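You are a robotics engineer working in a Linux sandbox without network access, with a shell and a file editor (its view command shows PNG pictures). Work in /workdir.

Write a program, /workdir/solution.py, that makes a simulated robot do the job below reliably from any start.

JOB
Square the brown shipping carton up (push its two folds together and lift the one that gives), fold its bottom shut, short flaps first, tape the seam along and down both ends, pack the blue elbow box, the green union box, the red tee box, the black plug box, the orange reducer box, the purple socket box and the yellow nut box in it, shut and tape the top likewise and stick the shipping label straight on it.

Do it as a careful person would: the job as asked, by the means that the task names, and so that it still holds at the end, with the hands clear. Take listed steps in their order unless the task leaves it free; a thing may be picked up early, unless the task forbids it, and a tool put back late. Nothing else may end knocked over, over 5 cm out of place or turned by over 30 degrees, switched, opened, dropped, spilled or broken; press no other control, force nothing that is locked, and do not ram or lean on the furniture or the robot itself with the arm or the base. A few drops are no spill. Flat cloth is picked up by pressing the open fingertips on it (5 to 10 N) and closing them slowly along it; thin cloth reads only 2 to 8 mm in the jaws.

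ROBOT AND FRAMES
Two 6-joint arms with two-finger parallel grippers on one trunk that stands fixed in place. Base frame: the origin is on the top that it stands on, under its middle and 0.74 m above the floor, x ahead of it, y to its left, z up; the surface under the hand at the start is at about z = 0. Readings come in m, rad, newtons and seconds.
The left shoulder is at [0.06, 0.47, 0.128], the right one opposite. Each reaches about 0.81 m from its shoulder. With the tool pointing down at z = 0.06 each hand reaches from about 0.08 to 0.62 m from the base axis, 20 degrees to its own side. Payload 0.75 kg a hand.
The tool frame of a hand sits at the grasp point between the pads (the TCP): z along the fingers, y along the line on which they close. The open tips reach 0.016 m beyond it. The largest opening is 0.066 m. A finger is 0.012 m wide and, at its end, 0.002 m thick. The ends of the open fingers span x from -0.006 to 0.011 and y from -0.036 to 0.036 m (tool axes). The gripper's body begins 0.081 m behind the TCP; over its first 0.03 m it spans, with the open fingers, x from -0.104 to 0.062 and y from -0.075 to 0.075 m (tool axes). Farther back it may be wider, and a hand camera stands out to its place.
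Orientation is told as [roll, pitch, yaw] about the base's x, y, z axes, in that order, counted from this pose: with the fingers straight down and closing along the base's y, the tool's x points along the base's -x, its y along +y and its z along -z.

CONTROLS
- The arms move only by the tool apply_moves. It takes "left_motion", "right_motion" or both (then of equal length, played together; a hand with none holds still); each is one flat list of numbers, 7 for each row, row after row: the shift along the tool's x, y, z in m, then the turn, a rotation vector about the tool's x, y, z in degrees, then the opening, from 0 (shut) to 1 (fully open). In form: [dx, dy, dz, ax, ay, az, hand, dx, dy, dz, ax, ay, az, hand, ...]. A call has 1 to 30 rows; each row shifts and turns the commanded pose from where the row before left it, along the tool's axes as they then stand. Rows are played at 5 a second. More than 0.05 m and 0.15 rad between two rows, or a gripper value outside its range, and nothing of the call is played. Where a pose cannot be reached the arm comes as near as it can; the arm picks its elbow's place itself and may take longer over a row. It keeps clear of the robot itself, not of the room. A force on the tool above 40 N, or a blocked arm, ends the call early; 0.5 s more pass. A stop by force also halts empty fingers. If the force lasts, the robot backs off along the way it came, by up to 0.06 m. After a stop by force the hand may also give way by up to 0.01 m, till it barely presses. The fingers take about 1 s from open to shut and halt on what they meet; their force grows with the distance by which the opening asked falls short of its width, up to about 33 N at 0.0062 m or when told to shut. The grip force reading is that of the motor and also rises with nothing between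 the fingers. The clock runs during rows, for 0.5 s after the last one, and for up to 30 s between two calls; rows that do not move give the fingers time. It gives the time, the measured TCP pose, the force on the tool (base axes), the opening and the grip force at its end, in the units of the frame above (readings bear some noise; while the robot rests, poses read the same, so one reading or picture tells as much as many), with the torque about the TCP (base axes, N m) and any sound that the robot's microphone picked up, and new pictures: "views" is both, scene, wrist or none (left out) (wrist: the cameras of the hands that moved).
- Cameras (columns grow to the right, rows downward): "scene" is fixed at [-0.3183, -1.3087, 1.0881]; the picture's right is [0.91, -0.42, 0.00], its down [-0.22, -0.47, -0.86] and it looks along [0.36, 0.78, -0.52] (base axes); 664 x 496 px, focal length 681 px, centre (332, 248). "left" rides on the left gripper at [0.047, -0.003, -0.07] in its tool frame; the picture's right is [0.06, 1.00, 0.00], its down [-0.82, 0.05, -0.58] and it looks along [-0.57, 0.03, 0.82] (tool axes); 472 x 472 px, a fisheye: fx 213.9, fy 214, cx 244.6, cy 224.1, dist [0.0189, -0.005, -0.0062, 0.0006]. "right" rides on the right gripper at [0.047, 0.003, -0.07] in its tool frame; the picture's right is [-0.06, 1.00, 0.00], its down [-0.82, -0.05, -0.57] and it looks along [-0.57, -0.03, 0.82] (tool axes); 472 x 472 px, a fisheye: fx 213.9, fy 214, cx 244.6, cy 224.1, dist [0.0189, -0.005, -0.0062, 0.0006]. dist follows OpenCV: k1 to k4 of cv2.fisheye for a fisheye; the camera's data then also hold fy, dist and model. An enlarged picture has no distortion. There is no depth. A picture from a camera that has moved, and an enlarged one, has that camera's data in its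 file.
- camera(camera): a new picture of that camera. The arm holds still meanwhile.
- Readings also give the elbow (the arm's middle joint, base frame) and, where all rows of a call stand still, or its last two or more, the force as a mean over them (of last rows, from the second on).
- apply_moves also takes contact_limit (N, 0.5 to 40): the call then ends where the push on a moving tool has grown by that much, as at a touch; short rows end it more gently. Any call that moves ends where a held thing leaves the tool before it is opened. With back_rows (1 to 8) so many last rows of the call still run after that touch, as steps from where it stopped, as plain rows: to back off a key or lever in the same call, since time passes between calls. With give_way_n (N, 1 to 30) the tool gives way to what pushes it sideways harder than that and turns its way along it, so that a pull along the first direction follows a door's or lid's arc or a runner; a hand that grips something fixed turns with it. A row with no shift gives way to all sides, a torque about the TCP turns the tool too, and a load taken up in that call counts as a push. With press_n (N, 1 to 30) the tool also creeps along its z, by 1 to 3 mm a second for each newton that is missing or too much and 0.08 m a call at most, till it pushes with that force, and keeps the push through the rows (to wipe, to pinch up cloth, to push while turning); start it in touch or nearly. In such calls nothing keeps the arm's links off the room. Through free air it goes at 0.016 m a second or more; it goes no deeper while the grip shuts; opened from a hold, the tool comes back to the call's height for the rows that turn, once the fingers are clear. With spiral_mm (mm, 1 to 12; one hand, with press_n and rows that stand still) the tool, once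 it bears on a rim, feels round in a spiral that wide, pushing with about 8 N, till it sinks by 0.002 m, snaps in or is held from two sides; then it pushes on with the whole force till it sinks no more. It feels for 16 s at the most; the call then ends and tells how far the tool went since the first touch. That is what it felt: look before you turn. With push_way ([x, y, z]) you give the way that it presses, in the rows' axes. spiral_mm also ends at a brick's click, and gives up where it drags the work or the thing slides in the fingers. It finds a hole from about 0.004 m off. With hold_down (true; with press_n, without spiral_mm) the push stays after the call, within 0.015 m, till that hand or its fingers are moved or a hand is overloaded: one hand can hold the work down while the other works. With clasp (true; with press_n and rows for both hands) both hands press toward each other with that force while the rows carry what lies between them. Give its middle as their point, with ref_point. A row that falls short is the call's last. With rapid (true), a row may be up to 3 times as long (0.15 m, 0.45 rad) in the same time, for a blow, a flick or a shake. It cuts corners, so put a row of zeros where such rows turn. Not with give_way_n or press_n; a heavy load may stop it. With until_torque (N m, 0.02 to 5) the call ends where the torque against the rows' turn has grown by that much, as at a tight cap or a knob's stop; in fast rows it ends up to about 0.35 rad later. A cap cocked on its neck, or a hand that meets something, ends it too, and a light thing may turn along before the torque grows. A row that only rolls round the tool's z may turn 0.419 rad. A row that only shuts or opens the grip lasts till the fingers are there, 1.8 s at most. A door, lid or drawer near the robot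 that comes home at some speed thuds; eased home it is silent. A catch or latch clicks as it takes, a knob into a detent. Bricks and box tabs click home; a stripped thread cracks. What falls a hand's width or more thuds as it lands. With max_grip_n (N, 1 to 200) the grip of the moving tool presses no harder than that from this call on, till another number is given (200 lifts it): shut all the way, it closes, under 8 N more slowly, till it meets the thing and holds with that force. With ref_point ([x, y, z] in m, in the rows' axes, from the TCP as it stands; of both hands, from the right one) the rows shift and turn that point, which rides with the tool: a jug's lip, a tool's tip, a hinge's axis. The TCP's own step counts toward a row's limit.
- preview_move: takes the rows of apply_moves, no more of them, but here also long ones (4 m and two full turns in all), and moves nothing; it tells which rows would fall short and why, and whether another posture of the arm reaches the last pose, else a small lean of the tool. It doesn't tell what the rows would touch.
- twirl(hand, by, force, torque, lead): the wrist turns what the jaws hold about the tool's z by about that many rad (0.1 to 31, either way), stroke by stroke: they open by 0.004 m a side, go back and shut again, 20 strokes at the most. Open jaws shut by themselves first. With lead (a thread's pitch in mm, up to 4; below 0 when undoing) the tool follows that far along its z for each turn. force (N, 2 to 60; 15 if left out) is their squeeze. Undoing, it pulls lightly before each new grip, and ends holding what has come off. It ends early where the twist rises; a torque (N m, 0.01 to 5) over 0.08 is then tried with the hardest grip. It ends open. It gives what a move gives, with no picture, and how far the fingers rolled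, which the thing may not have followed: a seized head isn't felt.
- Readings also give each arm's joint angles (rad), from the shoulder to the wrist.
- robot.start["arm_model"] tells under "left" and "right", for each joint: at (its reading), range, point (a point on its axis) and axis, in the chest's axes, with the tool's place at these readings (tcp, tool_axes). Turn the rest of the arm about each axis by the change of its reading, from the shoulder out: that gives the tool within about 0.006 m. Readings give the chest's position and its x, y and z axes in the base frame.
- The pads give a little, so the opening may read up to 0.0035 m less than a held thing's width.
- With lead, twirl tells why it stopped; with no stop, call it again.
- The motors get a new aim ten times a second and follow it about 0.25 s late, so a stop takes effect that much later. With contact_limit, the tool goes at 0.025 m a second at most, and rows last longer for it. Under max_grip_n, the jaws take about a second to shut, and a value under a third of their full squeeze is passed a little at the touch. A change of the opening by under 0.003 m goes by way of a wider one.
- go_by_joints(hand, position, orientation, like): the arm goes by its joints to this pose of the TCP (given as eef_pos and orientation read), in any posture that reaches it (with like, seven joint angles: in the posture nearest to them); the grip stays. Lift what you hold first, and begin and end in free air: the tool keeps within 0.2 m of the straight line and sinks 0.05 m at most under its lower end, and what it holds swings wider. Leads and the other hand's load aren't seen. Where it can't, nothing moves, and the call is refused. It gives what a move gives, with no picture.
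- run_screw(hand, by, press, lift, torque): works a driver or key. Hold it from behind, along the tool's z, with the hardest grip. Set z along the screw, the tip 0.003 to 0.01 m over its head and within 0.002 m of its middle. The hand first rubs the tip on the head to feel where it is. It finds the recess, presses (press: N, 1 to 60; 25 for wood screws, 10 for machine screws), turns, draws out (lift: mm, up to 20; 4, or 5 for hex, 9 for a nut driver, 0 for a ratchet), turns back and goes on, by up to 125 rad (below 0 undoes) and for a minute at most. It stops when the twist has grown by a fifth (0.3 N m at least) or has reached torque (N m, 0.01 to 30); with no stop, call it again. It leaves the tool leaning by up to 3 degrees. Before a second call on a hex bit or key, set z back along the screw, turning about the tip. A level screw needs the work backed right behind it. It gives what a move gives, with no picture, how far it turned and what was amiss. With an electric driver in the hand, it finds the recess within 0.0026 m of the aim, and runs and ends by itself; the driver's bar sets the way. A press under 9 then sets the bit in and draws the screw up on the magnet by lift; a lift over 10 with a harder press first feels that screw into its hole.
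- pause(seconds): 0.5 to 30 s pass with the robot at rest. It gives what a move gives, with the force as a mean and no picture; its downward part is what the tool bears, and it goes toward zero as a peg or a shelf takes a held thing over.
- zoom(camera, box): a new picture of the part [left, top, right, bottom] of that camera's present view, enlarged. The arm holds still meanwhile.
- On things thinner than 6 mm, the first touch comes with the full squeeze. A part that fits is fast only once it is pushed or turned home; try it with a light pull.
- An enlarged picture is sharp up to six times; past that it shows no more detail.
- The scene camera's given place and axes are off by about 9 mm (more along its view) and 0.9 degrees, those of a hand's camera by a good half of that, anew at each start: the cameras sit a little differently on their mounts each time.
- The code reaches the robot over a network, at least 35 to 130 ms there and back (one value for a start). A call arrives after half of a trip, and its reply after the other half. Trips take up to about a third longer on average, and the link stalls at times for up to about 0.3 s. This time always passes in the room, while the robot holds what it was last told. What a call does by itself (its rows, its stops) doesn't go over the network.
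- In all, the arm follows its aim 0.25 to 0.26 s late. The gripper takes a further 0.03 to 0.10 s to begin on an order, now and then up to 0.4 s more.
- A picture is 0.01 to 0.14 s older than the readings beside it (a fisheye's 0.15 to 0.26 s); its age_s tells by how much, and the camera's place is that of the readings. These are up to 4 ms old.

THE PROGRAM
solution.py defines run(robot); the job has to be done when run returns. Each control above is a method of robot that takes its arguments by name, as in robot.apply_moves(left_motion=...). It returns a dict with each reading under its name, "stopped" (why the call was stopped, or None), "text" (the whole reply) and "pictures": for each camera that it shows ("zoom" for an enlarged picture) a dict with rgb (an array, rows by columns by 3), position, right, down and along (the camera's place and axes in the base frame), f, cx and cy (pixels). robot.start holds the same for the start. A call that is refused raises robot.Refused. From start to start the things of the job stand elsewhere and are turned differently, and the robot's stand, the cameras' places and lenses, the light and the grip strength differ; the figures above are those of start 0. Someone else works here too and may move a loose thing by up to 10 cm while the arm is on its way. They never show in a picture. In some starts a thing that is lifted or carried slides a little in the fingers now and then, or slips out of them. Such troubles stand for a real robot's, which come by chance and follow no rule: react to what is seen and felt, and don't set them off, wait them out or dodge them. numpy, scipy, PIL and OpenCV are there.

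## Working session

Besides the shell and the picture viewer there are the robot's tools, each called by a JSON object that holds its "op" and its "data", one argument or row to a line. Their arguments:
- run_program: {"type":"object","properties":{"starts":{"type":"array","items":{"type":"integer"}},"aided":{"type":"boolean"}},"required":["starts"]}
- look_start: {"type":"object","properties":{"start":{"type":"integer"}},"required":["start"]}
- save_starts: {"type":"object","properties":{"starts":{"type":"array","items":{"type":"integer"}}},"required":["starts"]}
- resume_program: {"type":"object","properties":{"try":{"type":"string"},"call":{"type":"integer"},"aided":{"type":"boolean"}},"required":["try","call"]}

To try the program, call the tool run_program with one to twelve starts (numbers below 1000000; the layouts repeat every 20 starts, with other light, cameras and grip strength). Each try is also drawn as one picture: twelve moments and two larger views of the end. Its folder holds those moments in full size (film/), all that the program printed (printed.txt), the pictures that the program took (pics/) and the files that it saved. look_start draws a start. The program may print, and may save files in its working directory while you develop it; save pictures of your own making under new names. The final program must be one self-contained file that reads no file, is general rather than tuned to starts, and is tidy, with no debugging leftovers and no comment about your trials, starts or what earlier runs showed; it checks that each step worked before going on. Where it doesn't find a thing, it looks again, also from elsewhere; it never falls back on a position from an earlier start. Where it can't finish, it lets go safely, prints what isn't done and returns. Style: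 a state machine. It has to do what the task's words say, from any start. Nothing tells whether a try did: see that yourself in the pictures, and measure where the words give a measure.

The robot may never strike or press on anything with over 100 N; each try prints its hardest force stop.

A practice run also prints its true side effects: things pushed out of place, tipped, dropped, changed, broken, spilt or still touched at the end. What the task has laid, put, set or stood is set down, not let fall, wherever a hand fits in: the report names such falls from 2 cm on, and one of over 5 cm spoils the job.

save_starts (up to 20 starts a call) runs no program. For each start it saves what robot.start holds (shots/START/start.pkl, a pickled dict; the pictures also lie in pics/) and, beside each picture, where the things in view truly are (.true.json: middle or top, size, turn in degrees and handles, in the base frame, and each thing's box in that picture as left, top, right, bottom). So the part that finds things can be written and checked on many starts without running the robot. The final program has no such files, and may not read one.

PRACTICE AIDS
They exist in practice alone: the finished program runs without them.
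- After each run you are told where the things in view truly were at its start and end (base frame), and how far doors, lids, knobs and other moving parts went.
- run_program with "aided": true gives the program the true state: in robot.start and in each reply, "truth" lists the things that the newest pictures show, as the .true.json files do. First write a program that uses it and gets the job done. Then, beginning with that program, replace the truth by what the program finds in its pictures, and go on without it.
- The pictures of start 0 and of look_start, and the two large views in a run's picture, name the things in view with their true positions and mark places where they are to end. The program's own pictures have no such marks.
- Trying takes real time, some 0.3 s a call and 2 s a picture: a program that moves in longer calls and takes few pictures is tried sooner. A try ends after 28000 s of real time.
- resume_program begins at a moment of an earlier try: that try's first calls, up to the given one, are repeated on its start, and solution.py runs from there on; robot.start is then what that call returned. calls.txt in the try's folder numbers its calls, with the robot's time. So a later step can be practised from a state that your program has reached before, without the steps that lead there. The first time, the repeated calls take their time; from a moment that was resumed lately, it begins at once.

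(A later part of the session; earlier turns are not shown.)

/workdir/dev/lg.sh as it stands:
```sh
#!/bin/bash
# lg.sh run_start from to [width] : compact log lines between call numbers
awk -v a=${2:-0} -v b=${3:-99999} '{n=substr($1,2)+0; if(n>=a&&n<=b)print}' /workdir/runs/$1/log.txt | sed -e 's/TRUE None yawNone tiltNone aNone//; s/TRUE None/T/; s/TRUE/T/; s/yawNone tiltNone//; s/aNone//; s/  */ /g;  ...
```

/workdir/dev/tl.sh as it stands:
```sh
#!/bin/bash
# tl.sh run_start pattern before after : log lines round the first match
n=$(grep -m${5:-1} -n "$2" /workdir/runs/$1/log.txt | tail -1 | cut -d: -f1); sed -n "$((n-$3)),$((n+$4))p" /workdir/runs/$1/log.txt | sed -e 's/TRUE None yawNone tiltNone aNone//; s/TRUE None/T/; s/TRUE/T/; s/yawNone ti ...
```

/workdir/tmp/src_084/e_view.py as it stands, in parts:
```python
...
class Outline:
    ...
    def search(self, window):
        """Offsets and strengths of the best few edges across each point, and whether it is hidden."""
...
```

```bash
cd /workdir; W=190 dev/tl.sh 084_start35 "TROUBLE" 12 40 1; W=190 dev/tl.sh 084_start32 "TROUBLE" 10 16 1
```

```text
#393 t773 carton [323 -38 52] [-54 0 0] sk93 up[-49 -1 -49 1] | T [324 -43 52] yaw-55.0 a88 bT-49 fT-48
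#394 t776 meet l[0 -1 -1] w0 r[0 1 -1] w0 T [324 -43 52] yaw-55.0 a88 bT-49 fT-48
#395 t779 bend l[4 1 2] w0 r[-2 1 1] w0 T [327 -40 52] yaw-56.0 a88 bT16 fT19
#397 t782 leave l[1 0 -1] w0 r[0 0 1] w0 T [327 -40 52] yaw-56.0 a88 fT4
#400 t782 look lrs 0.2s car 159/160 
#400 t782 carton [325 -33 52] [-56 0 0] sk94 up[0 0 2 2] | T [327 -40 52] yaw-56.0 a88 fT4
#400 t782 ===== fold cpu 86 pics 145 real 1314
#400 t782 go l 0.97 [0, 0, 45, 52] q[-1.2 -0.2 2. 0.2 0.7 0.5] r 0.98 [0, 0, 45, 52] q[0.5 0.4 1.3 0.6 1.6 -0.9]
#404 t785 look lrs 0.3s car 354/366 fee 11/21 
#404 t785 carton [326 -34 52] [-55 0 0] sk93 up[0 -1 3 1] | T [326 -39 52] yaw-56.0 a88 fT4
#405 t787 meet l[-2 -1 -1] w0 r[0 0 -2] w0 T [326 -39 52] yaw-56.0 a88 fT4
#406 t789 apply_moves STOP stopped in row 7 (left hand):  at 40 N (
#406 t789 TROUBLE follow < press < crease_short < fold_next < do_fold:3243 :: a move was stopped: stopped in row 7 (left hand):  at 40 N (
#406 t789 ===== recover cpu 87 pics 148 real 1327
#406 t789 ===== fold cpu 87 pics 148 real 1327
#406 t789 go l 0.92 q[-1.1 -0.1 1.7 -0. 1. 0. ] r 0.96 q[1. -0.3 1.9 -0. 1. 0. ]
#413 t794 look lrs 4.3s car 269/282 UNSURE ['gun']
#413 t794 carton [325 -42 52] [-81 0 0] sk93 up[0 0 4 1] | T [326 -46 52] yaw-82.0 a88 fT4
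#413 t794 go l 0.98 [0, 0, -45, 52] q[-0.8 -0. 1.9 -0.5 0.8 0.1] r 0.97 [1, 0, -45, 52] q[0.5 -0. 1.9 0.7 1.2 0.9]
#418 t804 look lrs 0.3s car 291/318 UNSURE ['gun']
#418 t804 carton [326 -41 52] [-82 0 0] sk93 up[1 0 4 2] | T [326 -46 52] yaw-82.0 a88 fT4
#419 t806 meet l[0 0 0] w0 r[0 -1 -1] w0 T [326 -46 52] yaw-82.0 a88 fT4
#420 t808 apply_moves STOP stopped in row 7 (left hand):  at 42 N (
#420 t808 TROUBLE follow < press < crease_short < fold_next < do_fold:3243 :: a move was stopped: stopped in row 7 (left hand):  at 42 N (
#420 t808 ===== recover cpu 93 pics 154 real 1363
#420 t808 ===== fold cpu 93 pics 154 real 1363
#420 t808 go l 0.87 q[-1.1 0.3 1. -0. 1.5 0. ] r 0.98 q[1. -0.3 1.9 -0. 1. 0. ]
#427 t814 look lrs 3.8s car 240/244 
#427 t814 carton [308 -19 52] [-88 0 0] sk93 up[1 1 4 0] | T [308 -22 52] yaw-88.0 a88 fT4
#427 t814 go l 0.95 [0, 0, 45, 52] q[-0.7 -0.1 1.9 -0.6 0.9 1.9] r 0.97 [0, 0, -45, 52] q[0.6 -0.1 2. 0.6 1. -2. ]
#432 t824 look lrs 0.3s car 305/320 gun 3/9 
#432 t824 carton [308 -18 52] [-88 0 0] sk93 up[1 1 4 1] | T [308 -22 52] yaw-88.0 a88 fT4
#433 t826 meet l[0 1 0] w0 r[0 0 -1] w0 T [308 -22 52] yaw-88.0 a88 fT4
#434 t827 apply_moves STOP stopped in row 7 (left hand):  at 45 N (
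#434 t827 TROUBLE follow < press < crease_short < fold_next < do_fold:3243 :: a move was stopped: stopped in row 7 (left hand):  at 45 N (
#434 t827 ===== recover cpu 97 pics 160 real 1393
#434 t827 ===== fold cpu 97 pics 160 real 1393
#434 t827 go l 0.86 q[-1.1 0.2 1.2 -0. 1.5 0. ] r 0.97 q[1.1 -0.3 1.9 -0. 1. 0. ]
#440 t832 look lrs 3.5s car 290/306 gun 25/36 
#440 t832 carton [347 -19 52] [-97 0 0] sk93 up[1 0 4 1] | T [347 -24 52] yaw-97.0 a88 fT4
#440 t832 go l 0.85 [1, -8, 55, -22] q[-0.8 0.6 0.8 -0.5 1.4 -2.1] r 0.99 [0, -19, 55, -22] q[1.1 0.1 1.6 0. 0.9 -0. ]
#447 t845 look lrs 0.3s car 195/209 gun 9/15 
#447 t845 carton [347 -19 52] [-97 0 0] sk93 up[1 0 4 1] | T [347 -24 52] yaw-97.0 a88 fT4
#448 t848 meet l[1 1 1] w0 r[-2 0 -1] w0 T [347 -24 52] yaw-97.0 a88 fT4
#449 t850 bend l[-2 -1 -1] w0 r[2 -2 2] w0 T [347 -24 52] yaw-97.0 a88 bT-26 fT-28
#451 t854 leave l[0 0 -2] w0 r[0 0 2] w0 T [347 -24 52] yaw-97.0 a88 bT-10 fT-6
#454 t854 look lrs 0.3s car 211/220 
#454 t854 carton [347 -18 52] [-97 0 0] sk93 up[-11 -1 -6 1] | T [347 -24 52] yaw-97.0 a88 bT-10 fT-6
#454 t854 ===== fold cpu 102 pics 169 real 1432
#454 t854 go l 0.97 [1, 0, -45, 52] q[-0.6 0.1 1.7 -0.7 1.1 -2.6] r 0.98 [0, 0, 45, 52] q[0.6 -0.1 2. 0.6 0.9 -0.3]
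#458 t857 look lrs 0.3s car 304/319 lea 8/12 
#458 t857 carton [347 -19 52] [-97 0 0] sk92 up[-10 -1 -6 1] | T [347 -24 52] yaw-97.0 a88 bT-10 fT-6
#459 t859 meet l[0 1 -1] w0 r[0 0 -1] w0 T [347 -24 52] yaw-97.0 a88 bT-10 fT-6
#414 t807 bend l[4 5 3] w0 r[1 -2 4] w0 T [310 -8 52] yaw-52.0 a87 bT19 fT15
#416 t810 leave l[-3 3 0] w0 r[3 0 2] w0 T [310 -8 52] yaw-52.0 a87 bT4
#419 t810 look lrs 0.2s car 207/213 
#419 t810 carton [310 -6 53] [-52 0 0] sk93 up[3 1 -1 2] | T [310 -8 52] yaw-52.0 a87 bT4
#419 t810 ===== fold cpu 88 pics 155 real 1344
#419 t810 go l 0.97 [0, 0, 45, 52] q[-1.3 -0.2 2.1 0.3 0.7 0.2] r 0.98 [0, 0, 45, 52] q[0.5 0.4 1.2 0.7 1.6 -0.9]
#423 t814 look lrs 0.3s car 371/384 fee 49/75 
#423 t814 carton [310 -7 53] [-52 0 0] sk93 up[4 -1 -1 2] | T [310 -8 52] yaw-52.0 a87 bT4
#424 t816 meet l[-2 0 -3] w0 r[1 1 3] w0 T [310 -8 52] yaw-52.0 a87 bT4
#425 t818 apply_moves STOP stopped in row 8 (left hand):  at 40 N (
#425 t818 TROUBLE follow < press < crease_short < fold_next < do_fold:3243 :: a move was stopped: stopped in row 8 (left hand):  at 40 N (
#425 t818 ===== recover cpu 89 pics 158 real 1355
#425 t818 ===== fold cpu 89 pics 158 real 1355
#425 t818 go l 0.89 q[-1.1 -0.2 1.8 0. 1. -0. ] r 0.96 q[1.1 -0.2 1.9 -0. 1. 0. ]
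#432 t824 look lrs 3.6s car 297/318 
#432 t824 carton [310 -6 53] [-69 0 0] sk93 up[4 0 0 1] | T [310 -6 52] yaw-69.0 a87 bT4
#432 t824 go l 0.97 [0, -19, 55, -22] q[-0.9 0.3 1.3 -0.4 1.1 0.8] r 0.97 [1, -19, 55, -22] q[1. 0.1 1.6 0.4 1. 2.4]
#437 t835 look lrs 0.2s car 181/185 fee 19/28 
#437 t835 carton [310 -6 53] [-69 0 0] sk93 up[4 0 -1 1] | T [310 -6 52] yaw-69.0 a87 bT4
#438 t838 meet l[2 1 -2] w0 r[2 -2 0] w0 T [310 -6 52] yaw-69.0 a87 fT-3
#439 t840 bend l[-3 -2 0] w0 r[2 -1 2] w0 T [310 -6 52] yaw-69.0 a87 bT-28 fT-27
#441 t844 leave l[0 -1 2] w0 r[3 -3 2] w0 T [310 -6 52] yaw-69.0 a87 bT-6 fT-11
#444 t844 look lrs 0.3s car 223/234 
#444 t844 carton [311 -7 53] [-69 0 0] sk93 up[-7 1 -12 0] | T [310 -6 52] yaw-69.0 a87 bT-6 fT-11
#444 t844 ===== fold cpu 94 pics 167 real 1394
#444 t844 go l 0.97 [0, 0, 45, 52] q[-1. -0.2 2.1 -0.2 0.7 1.1] r 0.99 [1, 0, 45, 52] q[0.5 0.1 1.6 0.7 1.3 2.4]
#448 t847 look lrs 0.2s car 322/349 fee 0/8 lea 16/24 
```

```bash
cd /workdir; cat src/l_flaps.py; for s in 20 22 23 30 31 33 34 35 38 39; do echo "$s: $(grep -h 'meet l\|crease\|bend l\|fold l\|press' runs/084_start$s/log.txt | wc -l)"; done; W=190 dev/tl.sh 084_start30 "creas\| fold l" 3 8 
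```

```text
# ---------------------------------------------------------------- folding the flaps

END, HALF = (LENGTH + CARD) / 2, (WIDTH + CARD) / 2
OWN_LONG = {"left": BACK, "right": FRONT}
UPPER_FLAPS = [("carton", 4 + flap) for flap in range(4)]
SHORT_FLAPS = [UPPER_FLAPS[RIGHT], UPPER_FLAPS[LEFT]]
CREASED, TUCKED, SPRUNG_BACK, SPLAYED = 55, 86, 53, -47
JAMMED = 0.015  # a short flap that holds a hand back by more has met the walls of a skewed carton


def swung(fold, radius, offset):
    """How far inward and up from its hinge a point lies that is offset toward a folded flap's outer face."""
    s, c = np.sin(fold * DEG), np.cos(fold * DEG)
    return radius * s - offset * c, radius * c + offset * s


def finger_pose(point, which, R, flip, opening):
    """The pose that brings one fingertip to a point: that on the side -y of the axes R (which = 1), or the other (-1)."""
    return tip_pose(point + which * (opening / 2 + 0.0015) * R[:, 1], rolled(R, flip), opening)


class Site:
    """A hand's frame at the standing carton: s runs along the seam, w across it, z up from the carton's middle.

    The right hand's frame is turned half round, so each hand has its own short flap at -s and its own long one at +w.
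    """

    def __init__(self, state, hand):
        self.middle, self.R = state[:3].copy(), turn(2, state[3] + (hand == "right") * np.pi)

    def point(self, s, w, z):
        return self.middle + self.R @ [s, w, z]

    def top(self, s, w, height=0.0):
        """A point over the shut flaps."""
        return self.point(s, w, LONG_HINGE + CARD / 2 + height)

    def axes(self, azimuth, pitch, roll=0.0):
        return self.R @ turn(2, azimuth * DEG) @ turn(1, pitch * DEG) @ turn(0, roll * DEG) @ FINGERS_LEVEL

    def by_short(self, inward, up, w):
        return self.point(inward - END, w, SHORT_HINGE + 0.001 + up)

    def by_long(self, inward, up, s):
        return self.point(s, HALF - inward, LONG_HINGE + up)


class Folding(Squaring):
    def site(self, hand):
        return Site(self.belief["carton"], hand)

    def folds(self):
        """The folds of the upper long and short flaps, in degrees."""
        upper = self.belief["carton"][UPPER:LOWER] / DEG
        return upper[[FRONT, BACK]], upper[[RIGHT, LEFT]]

    def expect_flaps(self, front=None, back=None, short=None, doubt=6, shift=0.005):
        """The flaps are about to be worked on and should end at these folds."""
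        self.eyes.doubts = [self.belief["carton"].copy()]
        self.belief.loosen("carton", carton_noise(shift, 500 * shift, 400 * shift))
        for flap, fold in enumerate((front, short, back, short)):
            if fold is not None:
                self.belief.set("carton", [fold * DEG], [doubt * DEG], first=UPPER + flap)

    def review(self, hands=HANDS):
        """Look at the carton from where the hands have left it, and from farther off if that is not enough."""
        if not self.glance("carton", hands).confirms("carton"):
            self.inspect("carton", hands)

    def creasing(self, hand, flip, azimuth, roll, pitch):
        """The shut fingers fold a short flap flat, turned so that the hand passes between the long flaps."""
        site = self.site(hand)
        R = site.axes(azimuth, pitch, roll + 180 * flip)
        w = -np.clip((90 - self.belief["carton"][SKEW] / DEG) * 0.002, -0.012, 0.012)
        first = self.folds()[1].min()

        def at(fold, offset=0.005, radius=0.055):
            return tip_pose(site.by_short(*swung(fold, radius, offset), w), R, 0.0)

        return {"hover": [at(first, 0.03, 0.085)], "meet": [at(first, 0.02)],
                "fold": [at(fold) for fold in np.linspace(first, 100, 8)], "leave": [at(75), at(50), at(30, 0.025, 0.09)]}

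    CREASES = dict.fromkeys(HANDS, [(abs(azimuth) / 60 + abs(abs(roll) - 45) / 150 + abs(pitch - 52) / 60, flip, azimuth, roll, pitch)
                                    for flip in (0, 1) for azimuth in (0, -10, -18) for roll in (45, -45, 70) for pitch in (52, 45)])

    def crease_short(self):
        """Fold both short flaps down once; that makes them supple and squares the walls."""
        script = self.prepare("carton", self.creasing, self.CREASES, SHORT_FLAPS)
        self.expect_flaps(short=CREASED)
        script.run("meet", step=0.01, slack=0.02)
        script.press("fold", JAMMED)
        self.arms.pause(8)
        script.run("leave", step=0.018)
        self.review()

    def bending(self, hand, flip, azimuth, pitch, goal):
        site = self.site(hand)
        R = site.axes(azimuth, pitch, 180 * flip)
        first = self.belief["carton"][UPPER + OWN_LONG[hand]] / DEG
        way = 1 if goal > self.folds()[0].mean() else -1
        s = -0.03 * ramp(max(first, goal), 10, 40)
        beside = min(HALF, swung(first, FLAP, 0)[0] - 0.025 * way)
        rest = goal - way * min(45, 0.5 * abs(goal) + 22)

        def at(fold, radius=0.057):
            return tip_pose(site.by_long(*swung(fold, radius, 0.004 * way), s), R, 0.0)

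        def level(inward, up):
            return tip_pose(site.by_long(inward, up, s), R, 0.0)

        return {"hover": [level(beside, 0.11)], "meet": [level(beside, swung(first, 0.057, 0.004 * way)[1])],
                "bend": [at(fold) for fold in np.linspace(first, goal, 8)],
                "leave": [at((goal + rest) / 2), at(rest), level(swung(rest, FLAP, 0)[0] - 0.012 * way, 0.12)]}

    def bend_long(self, goal, rest, hold=0.5):
        """Push both long flaps, outward or inward, to a fold from which they spring back to rest."""
        variants = [(abs(azimuth + 19) / 100 + abs(pitch - 55) / 60, flip, azimuth, pitch, goal)
                    for flip in (0, 1) for azimuth in (-19, -8, -30) for pitch in (55, 48, 62)]
        script = self.prepare("carton", self.bending, dict.fromkeys(HANDS, variants), UPPER_FLAPS)
        self.expect_flaps(rest, rest, min(CREASED, self.folds()[1].mean()))
        script.run("meet", "bend", step=0.01, slack=0.025)
        self.arms.pause(hold)
        script.run("leave", step=0.016)
        self.review()

    def straddling(self, hand, flip, azimuth, pitch):
        """Long flaps jam on short ones that are not flat. So each hand straddles a long flap and holds a short one down
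        with its inner finger; the right hand's outer finger folds the front flap while the left one's braces the carton."""
        site = self.site(hand)
        leaning = min(0, self.belief["carton"][UPPER + OWN_LONG[hand]])
        roll, opening, radius = (52, FULL_OPENING, 0.052) if hand == "right" else (25, 0.046, 0.06)
        reach = (opening + 0.003) * site.axes(azimuth, pitch, roll)[:, 1] @ site.R
        clear = HALF - max(0.014, reach[1] - 0.016 + FLAP * np.sin(leaning))

        def inner(point):
            return finger_pose(point, 1, site.axes(azimuth, pitch, roll), flip, opening)

        def holding_short(fold, w):
            return inner(site.by_short(*swung(fold, radius, 0.004), w))

        def outer(fold, roll, opening, out=0.003):
            point = site.by_long(*swung(fold, 0.044, out), radius - END + reach[0])
            return finger_pose(point, -1, site.axes(azimuth, pitch, roll), flip, opening)

        hover = inner(site.by_short(-0.01, 0.066, clear))
        stages = {"hover": [hover], "short": [holding_short(fold, clear) for fold in (35, 50, 65, 80, 96)],
                  "brace": [holding_short(96, HALF - 0.008 - reach[1])]}
        if hand == "left":
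            return {**stages, "leave": [holding_short(96, clear), holding_short(60, clear), hover]}
        return {**stages, "start": [holding_short(96, HALF - 0.028 - reach[1])],
                "fold": [outer(*step) for step in ((55, 42, 0.06), (66, 30, 0.054), (78, 5, 0.05), (97, -12, 0.045))],
                "ease": [outer(70, -20, 0.05), outer(45, -20, 0.055)], "leave": [outer(45, -10, 0.055, 0.07)]}

    STRADDLES = dict.fromkeys(HANDS, [(abs(azimuth) / 40 + abs(pitch - 38) / 30, flip, azimuth, pitch)
                                      for flip in (0, 1) for azimuth in (0, -6, 6) for pitch in (38, 43)])

    def shut_front(self):
        script = self.prepare("carton", self.straddling, self.STRADDLES, UPPER_FLAPS)
        self.expect_flaps(short=CREASED, shift=0.007)
        script.run("hover")
        if not script.press("short", JAMMED):
            self.arms.pause(8)
            self.arms.follow(step=0.016, **{h: stages["short"][1::-1] + stages["hover"] for h, stages in script.stages.items()})
            return self.review()
        self.expect_flaps(front=SPRUNG_BACK, back=0, short=TUCKED, shift=0.001)
        script.run("brace", "start", step=0.006, slack=0.025)
        script.run("fold", step=0.01, slack=0.028)
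        self.arms.pause(4)
        script.run("ease", "leave", step=0.016)
        self.review()

    def hooking(self, hand, flip, azimuth, pitch):
        """The left hand braces the carton while the right one presses the front flap down and hooks a finger
        over the front wall. That holds the carton in turn while the left hand folds the back flap."""
        site = self.site(hand)
        first = self.belief["carton"][UPPER + OWN_LONG[hand]] / DEG

        def at(fold, offset=0.004, radius=0.058 if hand == "left" else 0.046, opening=0.064):
            point = site.by_long(*swung(fold, radius, offset), -0.014)
            if hand == "left":
                return finger_pose(point, 0, site.axes(1.5 * azimuth - 43, pitch + 4, 45), flip, 0.0)
            return finger_pose(point, 1, site.axes(azimuth, pitch, -26), flip, opening)

        pressing = [at(fold) for fold in np.linspace(first, 101, 8)]
        leave = [at(70), at(45), at(35, 0.05)]
        if hand == "left":
            return {"hover": [at(0, 0.035, 0.06)], "meet": [at(0, 0.016, 0), at(0, 0.003, -0.004)], "hook": [],
                    "rise": [at(0, 0.014, 0), at(first, 0.014)], "fold": pressing, "leave": pressing[-1:] + leave}
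        return {"hover": [at(first, 0.06)], "meet": [at(first, 0.025), at(first, 0.015)],
                "hook": pressing + [at(101, opening=0.052)] * 2, "leave": [at(101)] + leave}

    def shut_back(self):
        script = self.prepare("carton", self.hooking, self.STRADDLES, UPPER_FLAPS)
        self.expect_flaps(front=SPRUNG_BACK, back=SPRUNG_BACK, short=TUCKED, shift=0.007)
        script.run("meet", "hook", "rise", "fold", step=0.01, slack=0.028)
        self.arms.pause(20)
        script.run("leave", step=0.016)
        self.review()

    def folded(self):
        """Whether the upper flaps lie shut as far as they will without tape."""
        long, short = self.folds()
        return short.min() > 70 and long.min() > 42

    def fold_next(self):
        """Do whatever the upper flaps need next."""
        (front, back), short = self.folds()
        if short.min() > 70 and front > 30:
            self.shut_back()
        elif max(front, back) > 4:
            self.bend_long(-22, -4)
        elif min(front, back) < -15:
            self.bend_long(20 if min(front, back) < -25 else 12, -5)
        elif short.min() < 35:
            self.crease_short()
        else:
            self.shut_front()


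20: 1
22: 1
23: 0
30: 1
31: 0
33: 1
34: 1
35: 3
38: 0
39: 0sed: invalid option -- '3'
Usage: sed [OPTION]... {script-only-if-no-other-script} [input-file]...

  -n, --quiet, --silent
                 suppress automatic printing of pattern space
      --debug
                 annotate program execution
  -e script, --expression=script
                 add the script to the commands to be executed
  -f script-file, --file=script-file
                 add the contents of script-file to the commands to be executed
  --follow-symlinks
                 follow symlinks when processing in place
  -i[SUFFIX], --in-place[=SUFFIX]
                 edit files in place (makes backup if SUFFIX supplied)
  -l N, --line-length=N
                 specify the desired line-wrap length for the 'l' command
  --posix
                 disable all GNU extensions.
  -E, -r, --regexp-extended
                 use extended regular expressions in the script
                 (for portability use POSIX -E).
  -s, --separate
                 consider files as separate rather than as a single,
                 continuous long stream.
      --sandbox
                 operate in sandbox mode (disable e/r/w commands).
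  -u, --unbuffered
                 load minimal amounts of data from the input files and flush
                 the output buffers more often
  -z, --null-data
                 separate lines by NUL characters
      --help     display this help and exit
      --version  output version information and exit

If no -e, --expression, -f, or --file option is given, then the first
non-option argument is taken as the sed script to interpret.  All
remaining arguments are names of input files; if no input files are
specified, then the standard input is read.

GNU sed home page: <https://www.gnu.org/software/sed/>.
General help using GNU software: <https://www.gnu.org/gethelp/>.
```

```bash
cd /workdir; for s in 20 22 23 30 31 32 33 34 35 38 39; do echo "== $s"; grep -n "go l.*, 52\] q" runs/084_start$s/log.txt | grep -v "0, 44\|, 52, 0\|, 52, 1\|, 52, -1" | sed 's/.*:#//' | while read n rest; do echo "$n $rest" | cut -c1-140; awk -v n=$n '$1>n+4 && $1<n+13 && $2==0 {printf "   %d: %.0f %.0f %.0f |", $1, $16,$17,$18} END{print ""}' runs/084_start$s/ft.txt; done; done 2>&1 | sed 's/  */ /g' | head -80
```

```text
== 20
196 t354 go l 0.98 [0, 0, 45, 52] q[-1.4 -0.3 1.8 0.5 1.1 -0.1] r 0.52 [1, -18, -45, 45] q[0.6 0.7 0.5 0.8 1.8 1. ]
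 202: -1 1 5 | 203: -5 4 10 | 204: -4 3 12 | 206: 2 -2 -6 |
238 t424 go l 0.98 [0, 0, 45, 52] q[-1.4 -0.1 1.7 0.4 1. 0. ] r 0.79 [1, -10, 45, 52] q[0.7 0.7 0.6 0.7 1.8 2.6]
 244: 3 -12 4 | 245: -3 1 9 | 246: -3 -0 9 | 247: -2 -1 8 | 248: -3 0 9 | 249: 0 -1 8 |
490 t899 go l 0.97 [0, 0, 45, 52] q[-1.1 -0.2 2. 0.3 0.7 0.4] r 0.98 [0, 0, 45, 52] q[ 0.5 0.6 0.9 0.7 1.7 -0.9]
 495: 0 0 5 | 496: -7 10 2 | 497: -0 -2 9 | 498: -0 -2 8 | 499: 2 -3 8 | 500: 0 -2 7 | 502: 0 -1 -7 |
== 22
185 t328 go l 0.98 [0, 0, 45, 52] q[-1.2 -0.3 1.8 0.3 0.9 0.4] r 0.79 [0, -10, 45, 52] q[ 0.5 0.7 0.5 0.7 1.9 -0.6]
 191: -0 -2 7 | 192: -3 2 12 | 194: 1 -0 -9 |
197 t348 go l 1.00 [0, 0, 45, 52] q[-1.2 -0. 1.6 0.3 1. 0.2] r 0.70 [0, -18, 45, 52] q[ 0.6 0.6 0.6 0.7 1.8 -0.5]
 202: 5 -10 2 | 203: -3 -0 11 | 204: -2 -1 11 | 205: -0 -1 9 | 206: -1 -2 9 | 207: 0 -4 8 | 209: 1 -2 -7 |
476 t852 go l 0.96 [0, 0, -45, 52] q[-1.2 -0.3 2.1 0.4 0.7 -1.4] r 0.97 [0, 0, 45, 52] q[ 0.6 0.7 0.7 0.7 1.8 -0.8]
 481: 0 -0 8 | 482: -9 14 2 | 483: -1 -3 9 | 484: -1 -1 9 | 485: 1 -5 10 | 486: -1 -2 11 | 488: -0 -0 -9 |
== 23
209 t373 go l 0.90 [0, 0, -45, 52] q[-1.3 -0.1 1.6 0.2 0.9 -1.2] r 0.93 [0, 0, -45, 52] q[ 0.4 0.3 1.1 0.7 1.8 -2.4]
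 215: -1 -2 6 | 216: -8 17 2 | 217: -2 0 13 | 218: -1 -0 10 | 219: 1 -1 9 | 220: 1 -3 8 |
554 t998 go l 0.97 [0, 0, 45, 52] q[-1. -0.2 2. -0.1 0.7 1. ] r 0.98 [0, 0, 45, 52] q[ 0.5 0.3 1.5 0.7 1.4 -0.9]
 559: 1 -0 6 | 560: -7 15 2 | 561: -0 -0 8 | 562: 1 -1 8 | 563: 2 -3 8 | 564: 1 -3 9 | 566: 0 -0 -8 |
== 30
154 t295 go l 0.98 [0, 0, 45, 52] q[-1.2 -0.2 1.8 0.2 0.9 0.4] r 0.96 [0, 0, 45, 52] q[ 0.5 0.6 0.7 0.7 1.9 -0.7]
 160: -0 -2 6 | 161: -2 1 8 | 162: -2 -1 10 | 163: -2 0 10 | 164: -1 -2 8 | 165: 1 -3 9 |
415 t757 go l 0.97 [0, 0, 45, 52] q[-1.2 -0.2 2. 0.3 0.7 0.3] r 0.98 [0, 0, 45, 52] q[ 0.5 0.5 1.1 0.6 1.7 -1. ]
 420: 0 -2 6 | 421: -6 14 2 | 422: -2 3 7 | 423: 2 -1 8 | 424: 2 -4 9 | 425: 1 -3 9 | 427: 0 -0 -6 |
== 31
163 t312 go l 0.98 [0, 0, 45, 52] q[-1.2 -0.2 1.8 0.2 0.9 0.4] r 0.96 [0, 0, 45, 52] q[ 0.5 0.6 0.6 0.7 1.9 -0.7]
 169: 0 -0 6 | 170: -3 2 13 | 172: 2 -0 -7 |
175 t332 go l 0.99 [0, 0, 45, 52] q[-1.3 -0. 1.6 0.4 1. 0.2] r 0.83 [0, -10, 45, 52] q[ 0.6 0.7 0.5 0.7 1.9 -0.6]
 180: 6 -12 4 | 181: -2 -0 10 | 182: -2 -1 10 | 183: -2 -1 10 | 184: -1 -2 9 | 185: -0 -2 8 | 187: 1 -2 -7 |
430 t819 go l 0.97 [0, 0, 45, 52] q[-1.1 -0.2 2. 0.2 0.7 0.5] r 0.97 [0, 0, 45, 52] q[ 0.5 0.8 0.6 0.7 1.8 -0.8]
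 435: -0 -1 7 | 436: -6 10 3 | 437: 1 -3 10 | 438: 1 -2 8 | 439: 4 -3 9 | 440: 1 -2 8 | 442: -0 -1 -8 |
== 32
152 t296 go l 0.98 [0, 0, 45, 52] q[-1.3 -0.2 1.8 0.3 0.9 0.3] r 0.87 [1, 0, 45, 52] q[0.5 0.7 0.5 0.7 2. 2.5]
 158: 1 -1 7 | 159: -4 2 12 | 160: -2 1 13 | 161: -2 -0 12 | 162: -1 -3 9 | 163: 0 -3 10 |
419 t810 go l 0.97 [0, 0, 45, 52] q[-1.3 -0.2 2.1 0.3 0.7 0.2] r 0.98 [0, 0, 45, 52] q[ 0.5 0.4 1.2 0.7 1.6 -0.9]
 424: -1 -2 6 | 425: 4 -11 -0 | 426: -5 3 -6 | 429: -1 -0 -7 |
444 t844 go l 0.97 [0, 0, 45, 52] q[-1. -0.2 2.1 -0.2 0.7 1.1] r 0.99 [1, 0, 45, 52] q[0.5 0.1 1.6 0.7 1.3 2.4]
 449: 1 -1 6 | 450: -5 14 2 | 451: 1 -1 9 | 452: 2 -1 8 | 453: 4 -2 9 | 454: 4 -2 9 | 456: -1 1 -8 |
== 33
160 t307 go l 0.98 [0, 0, 45, 52] q[-1.2 -0.2 1.8 0.2 0.9 0.4] r 0.96 [0, 0, 45, 52] q[ 0.5 0.5 0.8 0.7 1.8 -0.7]
 166: 0 -2 7 | 167: -6 8 3 | 168: -2 -0 8 | 169: -1 -1 9 | 170: -1 -2 9 | 171: 1 -4 9 |
443 t790 go l 0.98 [0, 0, 45, 52] q[-1.2 -0.2 2. 0.3 0.7 0.2] r 0.98 [0, 0, 45, 52] q[ 0.5 0.5 1.1 0.6 1.6 -0.9]
 448: -1 -2 6 | 449: -8 14 2 | 450: -0 0 7 | 451: 0 -1 8 | 452: 0 -2 8 | 453: 0 -2 9 | 455: 0 0 -8 |
== 34
209 t404 go l 0.98 [0, 0, 45, 52] q[-1.2 -0.3 1.8 0.3 0.9 0.3] r 0.80 [0, 0, -45, 45] q[ 0.5 0.7 0.5 0.8 1.9 -2.3]
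 215: 0 -1 7 | 216: -3 0 9 | 217: -3 0 10 | 218: -2 -1 9 | 219: -1 -2 10 | 220: -1 -2 9 |
467 t893 go l 0.97 [0, 0, 45, 52] q[-1.2 -0.2 2.1 0.3 0.7 0.3] r 0.98 [0, 0, 45, 52] q[ 0.5 0.5 1. 0.7 1.7 -0.9]
 472: 2 -1 6 | 473: -6 13 2 | 474: 1 -2 9 | 475: 1 -4 10 | 476: 2 -4 9 | 477: 1 -4 9 | 479: 0 0 -8 |
== 35
114 t253 go l 0.98 [0, 0, 45, 52] q[-1.2 -0.2 1.8 0.2 0.9 0.4] r 0.96 [0, 0, 45, 52] q[ 0.5 0.6 0.8 0.7 1.9 -0.7]
 120: 2 -1 6 | 121: -2 2 10 | 122: -2 -0 10 | 123: -1 1 13 | 124: 2 -4 12 | 125: 1 -2 9 |
400 t782 go l 0.97 [0, 0, 45, 52] q[-1.2 -0.2 2. 0.2 0.7 0.5] r 0.98 [0, 0, 45, 52] q[ 0.5 0.4 1.3 0.6 1.6 -0.9]
 405: 2 -1 6 | 406: 5 -10 2 | 407: -3 5 -6 | 410: -0 0 -8 |
413 t794 go l 0.98 [0, 0, -45, 52] q[-0.8 -0. 1.9 -0.5 0.8 0.1] r 0.97 [1, 0, -45, 52] q[ 0.5 -0. 1.9 0.7 1.2 0.9]
 419: 2 -1 6 | 420: 7 -7 3 | 421: 4 10 -4 | 424: -7 15 -10 |
427 t814 go l 0.95 [0, 0, 45, 52] q[-0.7 -0.1 1.9 -0.6 0.9 1.9] r 0.97 [0, 0, -45, 52] q[ 0.6 -0.1 2. 0.6 1. -2. ]
 433: 2 -1 6 | 434: 7 -4 3 | 435: 11 16 -3 | 437: -7 14 -10 |
454 t854 go l 0.97 [1, 0, -45, 52] q[-0.6 0.1 1.7 -0.7 1.1 -2.6] r 0.98 [0, 0, 45, 52] q[ 0.6 -0.1 2. 0.6 0.9 -0.3]
 459: 2 -1 6 | 460: -4 9 4 | 461: 5 -0 9 | 462: 5 1 9 | 463: 5 -1 8 | 464: 4 -0 8 | 466: -1 0 -8 |
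== 38
197 t337 go l 0.98 [0, 0, 45, 52] q[-1.3 -0.2 1.8 0.3 0.9 0.3] r 0.81 [0, 0, -45, 45] q[ 0.5 0.7 0.5 0.8 1.9 -2.3]
 203: -0 -1 6 | 204: -3 -1 9 | 205: -3 0 9 | 206: -2 -1 11 | 207: -2 -3 10 | 208: 1 -2 10 |
468 t822 go l 0.97 [0, 0, 45, 52] q[-1.1 -0.2 2. 0.2 0.7 0.4] r 0.97 [0, 0, 45, 52] q[ 0.5 0.6 0.8 0.7 1.8 -0.9]
 473: 0 -2 6 | 474: -8 13 2 | 475: 1 -2 9 | 476: 1 -4 8 | 477: -0 -3 8 | 478: 0 -1 7 | 480: 0 0 -8 |
== 39
139 t281 go l 0.98 [0, 0, 45, 52] q[-1.3 -0.2 1.8 0.3 0.9 0.3] r 0.96 [0, 0, 45, 52] q[ 0.5 0.4 1. 0.7 1.8 -0.8]
 145: -0 -1 6 | 146: -3 4 10 | 147: -2 5 11 | 148: 1 -0 9 | 149: 1 -1 9 | 150: 0 -1 9 |
517 t944 go l 0.97 [0, 0, 45, 52] q[-1. -0.1 1.9 -0.3 0.7 1.3] r 0.99 [0, 0, 45, 52] q[ 0.4 0. 1.8 0.7 1.3 -0.8]
 522: 2 -1 6 | 523: -5 14 2 | 524: 0 2 6 | 525: 0 1 8 | 526: 1 -0 9 | 527: 3 -1 8 | 529: 0 -1 -7 |
```

```bash
cd /workdir; for d in runs/08[34]_*; do awk -v d=${d#runs/} '/ carton \[/{match($0,/sk[0-9]+ up\[[^]]*\]/); prev=cur; cur=substr($0,RSTART,RLENGTH); if(want){print d, $1, before, "->", b, "->", cur; want=0}} / bend l/{before=cur; b=$0; sub(/.*yaw/,"",b); sub(/tilt[0-9]*/,"",b); want=1}' $d/log.txt; done | sed 's/  */ /g; s/\[ /[/g; s/ [a-z]B[0-9]*//g' | grep "up\[-[345][0-9] [-0-9]* -[345][0-9] [-0-9]*\] ->" | cut -c1-130
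```

```text
(no output)
```

```bash
cd /workdir; cat > tmp/bends.py <<'E'
import glob,re,sys
for d in sorted(glob.glob('/workdir/runs/08[0-9]_*')):
    try: L=open(d+'/log.txt').read().split('\n')
    except: continue
    cur=None;b=None;out=[]
    for i,l in enumerate(L):
        m=re.search(r'carton +\[.*sk(\d+) up\[([^\]]*)\]',l)
        if m:
            cur=(m[1],[int(x) for x in m[2].split()])
            if b: out.append(f"{b[0][1][0]},{b[0][1][2]}>{b[1]}>{cur[1][0]},{cur[1][2]}"); b=None
        if re.search(r' bend +l',l):
            g=lambda k:(re.search(k+r'(-?\d+)',l) or [0,'0'])[1]
            b=(cur,g('fT')+','+g('bT'))
        if 'crease_short' in l and 'TROUBLE' in l: out.append(f"CREASE-STOP sk{cur[0]} {cur[1]}")
    print(d[-11:],' | '.join(o for o in out if not o.startswith('-1,') or 1))
E
python3 tmp/bends.py | cut -c1-330
```

```text
/080_start0 
/080_start1 48,-1>0,0>-6,-4 | 0,1>-81,-79>-48,-48
/080_start2 CREASE-STOP sk83 [1, -1, 0, 0] | 0,2>-80,-84>-51,-48
/080_start3 1,1>-78,-83>-49,-49
/080_start4 
/080_start5 1,0>-81,-84>-49,-50 | -50,-50>17,13>-4,1
/080_start6 
/080_start7 
/080_start8 -2,-1>0,0>-8,-9 | 0,2>-81,-83>-49,-50 | -49,-51>19,18>0,3
/080_start9 
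083_start10 0,2>-83,-85>-51,-51
083_start11 0,2>-82,-81>-48,-50
083_start12 0,1>-83,-82>-50,-51
083_start13 
083_start14 0,2>-85,-83>-49,-52 | -50,-53>17,15>-2,0
083_start15 0,1>-81,-82>-48,-50
083_start16 CREASE-STOP sk79 [1, 1, 0, 1] | CREASE-STOP sk83 [-1, 36, -4, 33] | 0,1>-85,-83>-49,-51 | -50,-50>18,18>2,1
083_start17 0,1>-83,-84>-51,-51 | -50,-49>18,16>0,1
083_start18 CREASE-STOP sk83 [1, -1, 0, 1] | 0,1>-82,-84>-50,-50
083_start19 1,1>-78,-83>-48,-48 | -48,-48>18,16>0,2
084_start20 0,1>-83,-83>-50,-51 | -50,-50>17,16>-1,0
084_start21 
084_start22 0,1>-81,-83>-50,-49 | -50,-51>17,16>0,1
084_start23 0,0>-81,-82>-50,-50 | -49,-50>-84,-84>-50,-51 | -49,-49>16,14>-2,-1
084_start30 0,1>-81,-83>-50,-49 | -49,-50>16,16>0,-1
084_start31 0,2>-81,-79>-48,-50 | -48,-50>16,18>1,0
084_start32 1,1>-82,-79>-47,-50 | -47,-50>15,19>3,-1 | CREASE-STOP sk93 [4, -1, -1, 2] | 4,-1>-27,-28>-7,-12
084_start33 1,1>-76,-84>-49,-48 | -50,-48>20,15>-3,4 | -2,5>-24,-28>-12,-5
084_start34 0,0>-81,-82>-50,-49 | -50,-49>17,16>-1,0
084_start35 0,2>-80,-83>-49,-49 | -49,-49>19,16>0,2 | CREASE-STOP sk93 [0, -1, 3, 1] | CREASE-STOP sk93 [1, 0, 4, 2] | CREASE-STOP sk93 [1, 1, 4, 1] | 1,4>-28,-26>-11,-6
084_start38 0,1>-84,-82>-48,-52 | -49,-50>16,17>1,-1
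084_start39 -2,2>-62,-91>-44,-51 | -55,-47>18,14>-4,4 | -4,4>-20,-32>-15,-4
```

```bash
cd /workdir; dev/lg.sh 084_start35 466 999 190 | grep -v "look \|snap" | head -50; cat runs/084_start35/printed.txt | tail -12 | cut -c1-150
```

```text
#466 t876 leave l[1 1 -1] w0 r[1 -1 1] w0 T [347 -24 52] yaw-97.0 tilt90 a88 bT-10 fT-6 lT58 rT58
#469 t876 carton [347 -20 52] [-97 0 0] sk92 up[-10 56 -6 58] | T [347 -24 52] yaw-97.0 tilt90 a88 bT-10 fT-6 lT58 rT58
#469 t876 ===== fold cpu 104 pics 175 real 1465
#469 t876 go l 0.98 [1, 0, 38] q[-0.5 0.4 1.5 -1. 1.1 -1.1] r 0.98 [0, 0, 38] q[0.8 -0.3 2.2 0.9 0.6 -0.3]
#474 t882 carton [347 -20 52] [-97 0 0] sk92 up[-10 57 -6 58] | T [347 -24 52] yaw-97.0 tilt90 a88 bT-10 fT-6 lT58 rT58
#475 t883 hover l[2 2 -1] w46 r[-1 -1 -2] w66 T [347 -24 52] yaw-97.0 tilt90 a88 bT-10 fT-6 lT58 rT58
#476 t886 l[1 0 -1] w46 r[1 0 1] w66 T [347 -24 52] yaw-97.0 tilt90 a88 bT-10 fT-6 lT68 rT65
#477 t886 l[1 0 1] w46 r[1 -1 2] w66 T [347 -24 52] yaw-97.0 tilt90 a88 bT-10 fT-6 lT74 rT72
#478 t887 l[2 1 0] w46 r[1 -1 1] w66 T [347 -24 52] yaw-97.0 tilt90 a88 bT-10 fT-6 lT82 rT80
#479 t888 l[1 0 3] w46 r[0 0 1] w66 T [347 -24 52] yaw-97.0 tilt90 a88 bT-10 fT-6 lT88 rT88
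#480 t889 l[3 0 11] w46 r[0 -1 1] w66 T [347 -24 52] yaw-97.0 tilt90 a88 bT-8 fT-7 lT88 rT96
#481 t891 brace l[7 1 9] w47 r[-5 2 1] w66 T [347 -24 52] yaw-97.0 tilt90 a88 bT16 fT15 lT90 rT96
#482 t892 start r[-9 3 1] w66 T [347 -24 52] yaw-97.0 tilt90 a88 bT34 fT16 lT90 rT95
#483 t896 fold r[2 2 9] w44 T [354 -20 52] yaw-93.0 tilt90 a88 bT90 fT12 lT90 rT90
#485 t902 ease r[0 0 2] w55 T [349 -23 52] yaw-94.0 tilt90 a88 bT51 fT12 lT90 rT89
#486 t905 leave l[0 1 -1] w47 r[0 -2 -1] w55 T [350 -25 52] yaw-94.0 tilt90 a88 bT49 fT-6 lT85 rT89
#489 t905 carton [349 -20 52] [-94 0 0] sk93 up[49 87 -6 83] | T [350 -25 52] yaw-94.0 tilt90 a88 bT49 fT-6 lT85 rT89
#489 t905 ===== fold cpu 105 pics 181 real 1508
#489 t905 TROUBLE choose:1251 < prepare:1836 < shut_back:2619 < fold_next:2635 < do_fold:3243 :: the left arm has no way to do this
#489 t905 ===== recover cpu 105 pics 181 real 1508
#490 t907 l[0 1 0] w47 T [350 -25 52] yaw-94.0 tilt90 a88 bT49 fT-6 lT85 rT89
#490 t907 ===== give_up cpu 105 pics 181 real 1509
#492 t914 END cpu 105 pics 181 real 1514 {('fold', 'top', 7): 4}
fold: a move was stopped: stopped in row 7 (left hand): the force on the tool passed its limit at 40 N (the readings are from after the stop); the com
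fold: a move was stopped: stopped in row 7 (left hand): the force on the tool passed its limit at 42 N (the readings are from after the stop); the com
fold: a move was stopped: stopped in row 7 (left hand): the force on the tool passed its limit at 45 N (the readings are from after the stop); the com
fold: the left arm has no way to do this
Not done: fold the top, tape the top, stick the label on straight and flat
```

```bash
cd /workdir; grep -n "TROUBLE" runs/084_start38/log.txt | cut -c1-200; W=170 dev/tl.sh 084_start38 "TROUBLE.*did not take" 22 3 1
```

```text
108:#122 t191 TROUBLE follow:1328 < run:1696 < script_run:3557 < slide_flat:2268 < make_room:2286 < do_make_room:3222 :: a move was stopped: stopped in row 7 (left hand): the force on the tool passed 
472:#549 t979 TROUBLE tape:2813 < do_tape:3253 :: the tape did not take on the far end
515:#598 t1096 TROUBLE tape:2813 < do_tape:3253 :: the tape did not take on the far end
560:#648 t1212 TROUBLE tape:2813 < do_tape:3253 :: the tape did not take on the far end
603:#693 t1308 TROUBLE tape:2813 < do_tape:3253 :: the tape did not take on the far end
#525 t928 found gun [476 -438 29] [-16. 0. -0.]
#525 t928 look rs 0.6s car 188/192 
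#525 t928 carton [356 -2 53] [-50 0 0] sk92 up[54 88 53 86] | T yaw-49.0 a88 bT53 fT53 lT89 rT89
#526 t930 down r[-1 -1 1] w46 T yaw-49.0 a88 bT53 fT53 lT89 rT89
#527 t932 straighten r[-3 -1 1] w34 T yaw-49.0 a88 bT53 fT53 lT89 rT89
#530 t943 lift r[-2 -3 -2] w22 T yaw-49.0 a88 bT53 fT53 lT89 rT89
#530 t943 ===== tape cpu 63 pics 193 real 1444
#530 t943 go l 0.98 [0, 0, -50, 45] q[-1. 0.3 1.3 0.1 1. -0.2] r 0.92 [14] q[0.6 0.1 2. -0.2 -0.9 0.2]
#537 t960 look rls 0.4s car 243/248 gun 86/156[7,0,0] 
#537 t960 carton [356 -2 53] [-50 0 0] sk92 up[53 88 53 83] | T [349 -3 52] yaw-49.0 a88 bT53 fT53 lT89 rT89
#538 t964 hold roller[167 18 67] rot[4 1 1] l[1 -1 11] w40 T [349 -3 52] yaw-49.0 a88 bT90 fT90 lT90 rT90
#539 t966 lower roller[139 0 -42] rot[0 -7 2] r[-1 0 -5] w22 T [349 -3 52] yaw-49.0 a88 bT90 fT90 lT90 rT90
#540 t967 touch roller[126 1 -42] rot[0 -9 1] r[2 -3 -4] w22 T [349 -3 52] yaw-49.0 a88 bT90 fT90 lT90 rT90
#541 t968 stick roller[126 4 -39] rot[1 -8 1] r[4 -6 -3] w22 T [349 -3 52] yaw-49.0 a88 bT90 fT90 lT90 rT90
#542 t969 stick roller[106 25 -29] rot[6 1 -10] r[3 -6 0] w23 T [349 -3 52] yaw-49.0 a88 bT90 fT90 lT90 rT90
#543 t970 stick roller[127 17 -35] rot[5 -8 -1] r[4 -6 1] w24 T [349 -3 52] yaw-49.0 a88 bT90 fT90 lT90 rT90
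#544 t971 stick roller[127 21 -35] rot[6 -7 -1] r[6 -7 1] w25 T [349 -3 52] yaw-49.0 a88 bT90 fT90 lT90 rT90
#545 t972 stick roller[127 27 -37] rot[8 -7 -3] r[4 -6 0] w27 T [349 -3 52] yaw-49.0 a88 bT90 fT90 lT90 rT90
#546 t973 stick roller[127 28 -37] rot[8 -6 -4] r[6 -9 0] w28 T [349 -3 52] yaw-49.0 a88 bT90 fT90 lT90 rT90
#547 t975 touch roller[125 26 -50] rot[7 -9 3] r[1 -2 -4] w21 T [349 -3 52] yaw-49.0 a88 bT90 fT90 lT90 rT90
#548 t977 lower roller[140 27 -49] rot[7 -8 3] r[0 -1 -4] w22 T [349 -3 52] yaw-49.0 a88 bT90 fT90 lT90 rT90
#549 t979 hover roller[172 31 64] rot[8 0 1] l[-3 0 -1] w66 r[1 -1 -3] w22 T [349 -3 52] yaw-49.0 a88 bT53 fT53 lT89 rT89
#549 t979 TROUBLE tape < do_tape:3253 :: the tape did not take on the far end
#549 t979 ===== recover cpu 64 pics 196 real 1494
#549 t979 ===== return_gun cpu 64 pics 196 real 1494
#549 t979 go r 0.53 [-8, -80, 0] q[-0.4 0.3 1.7 1.4 1.8 -2. ]
```

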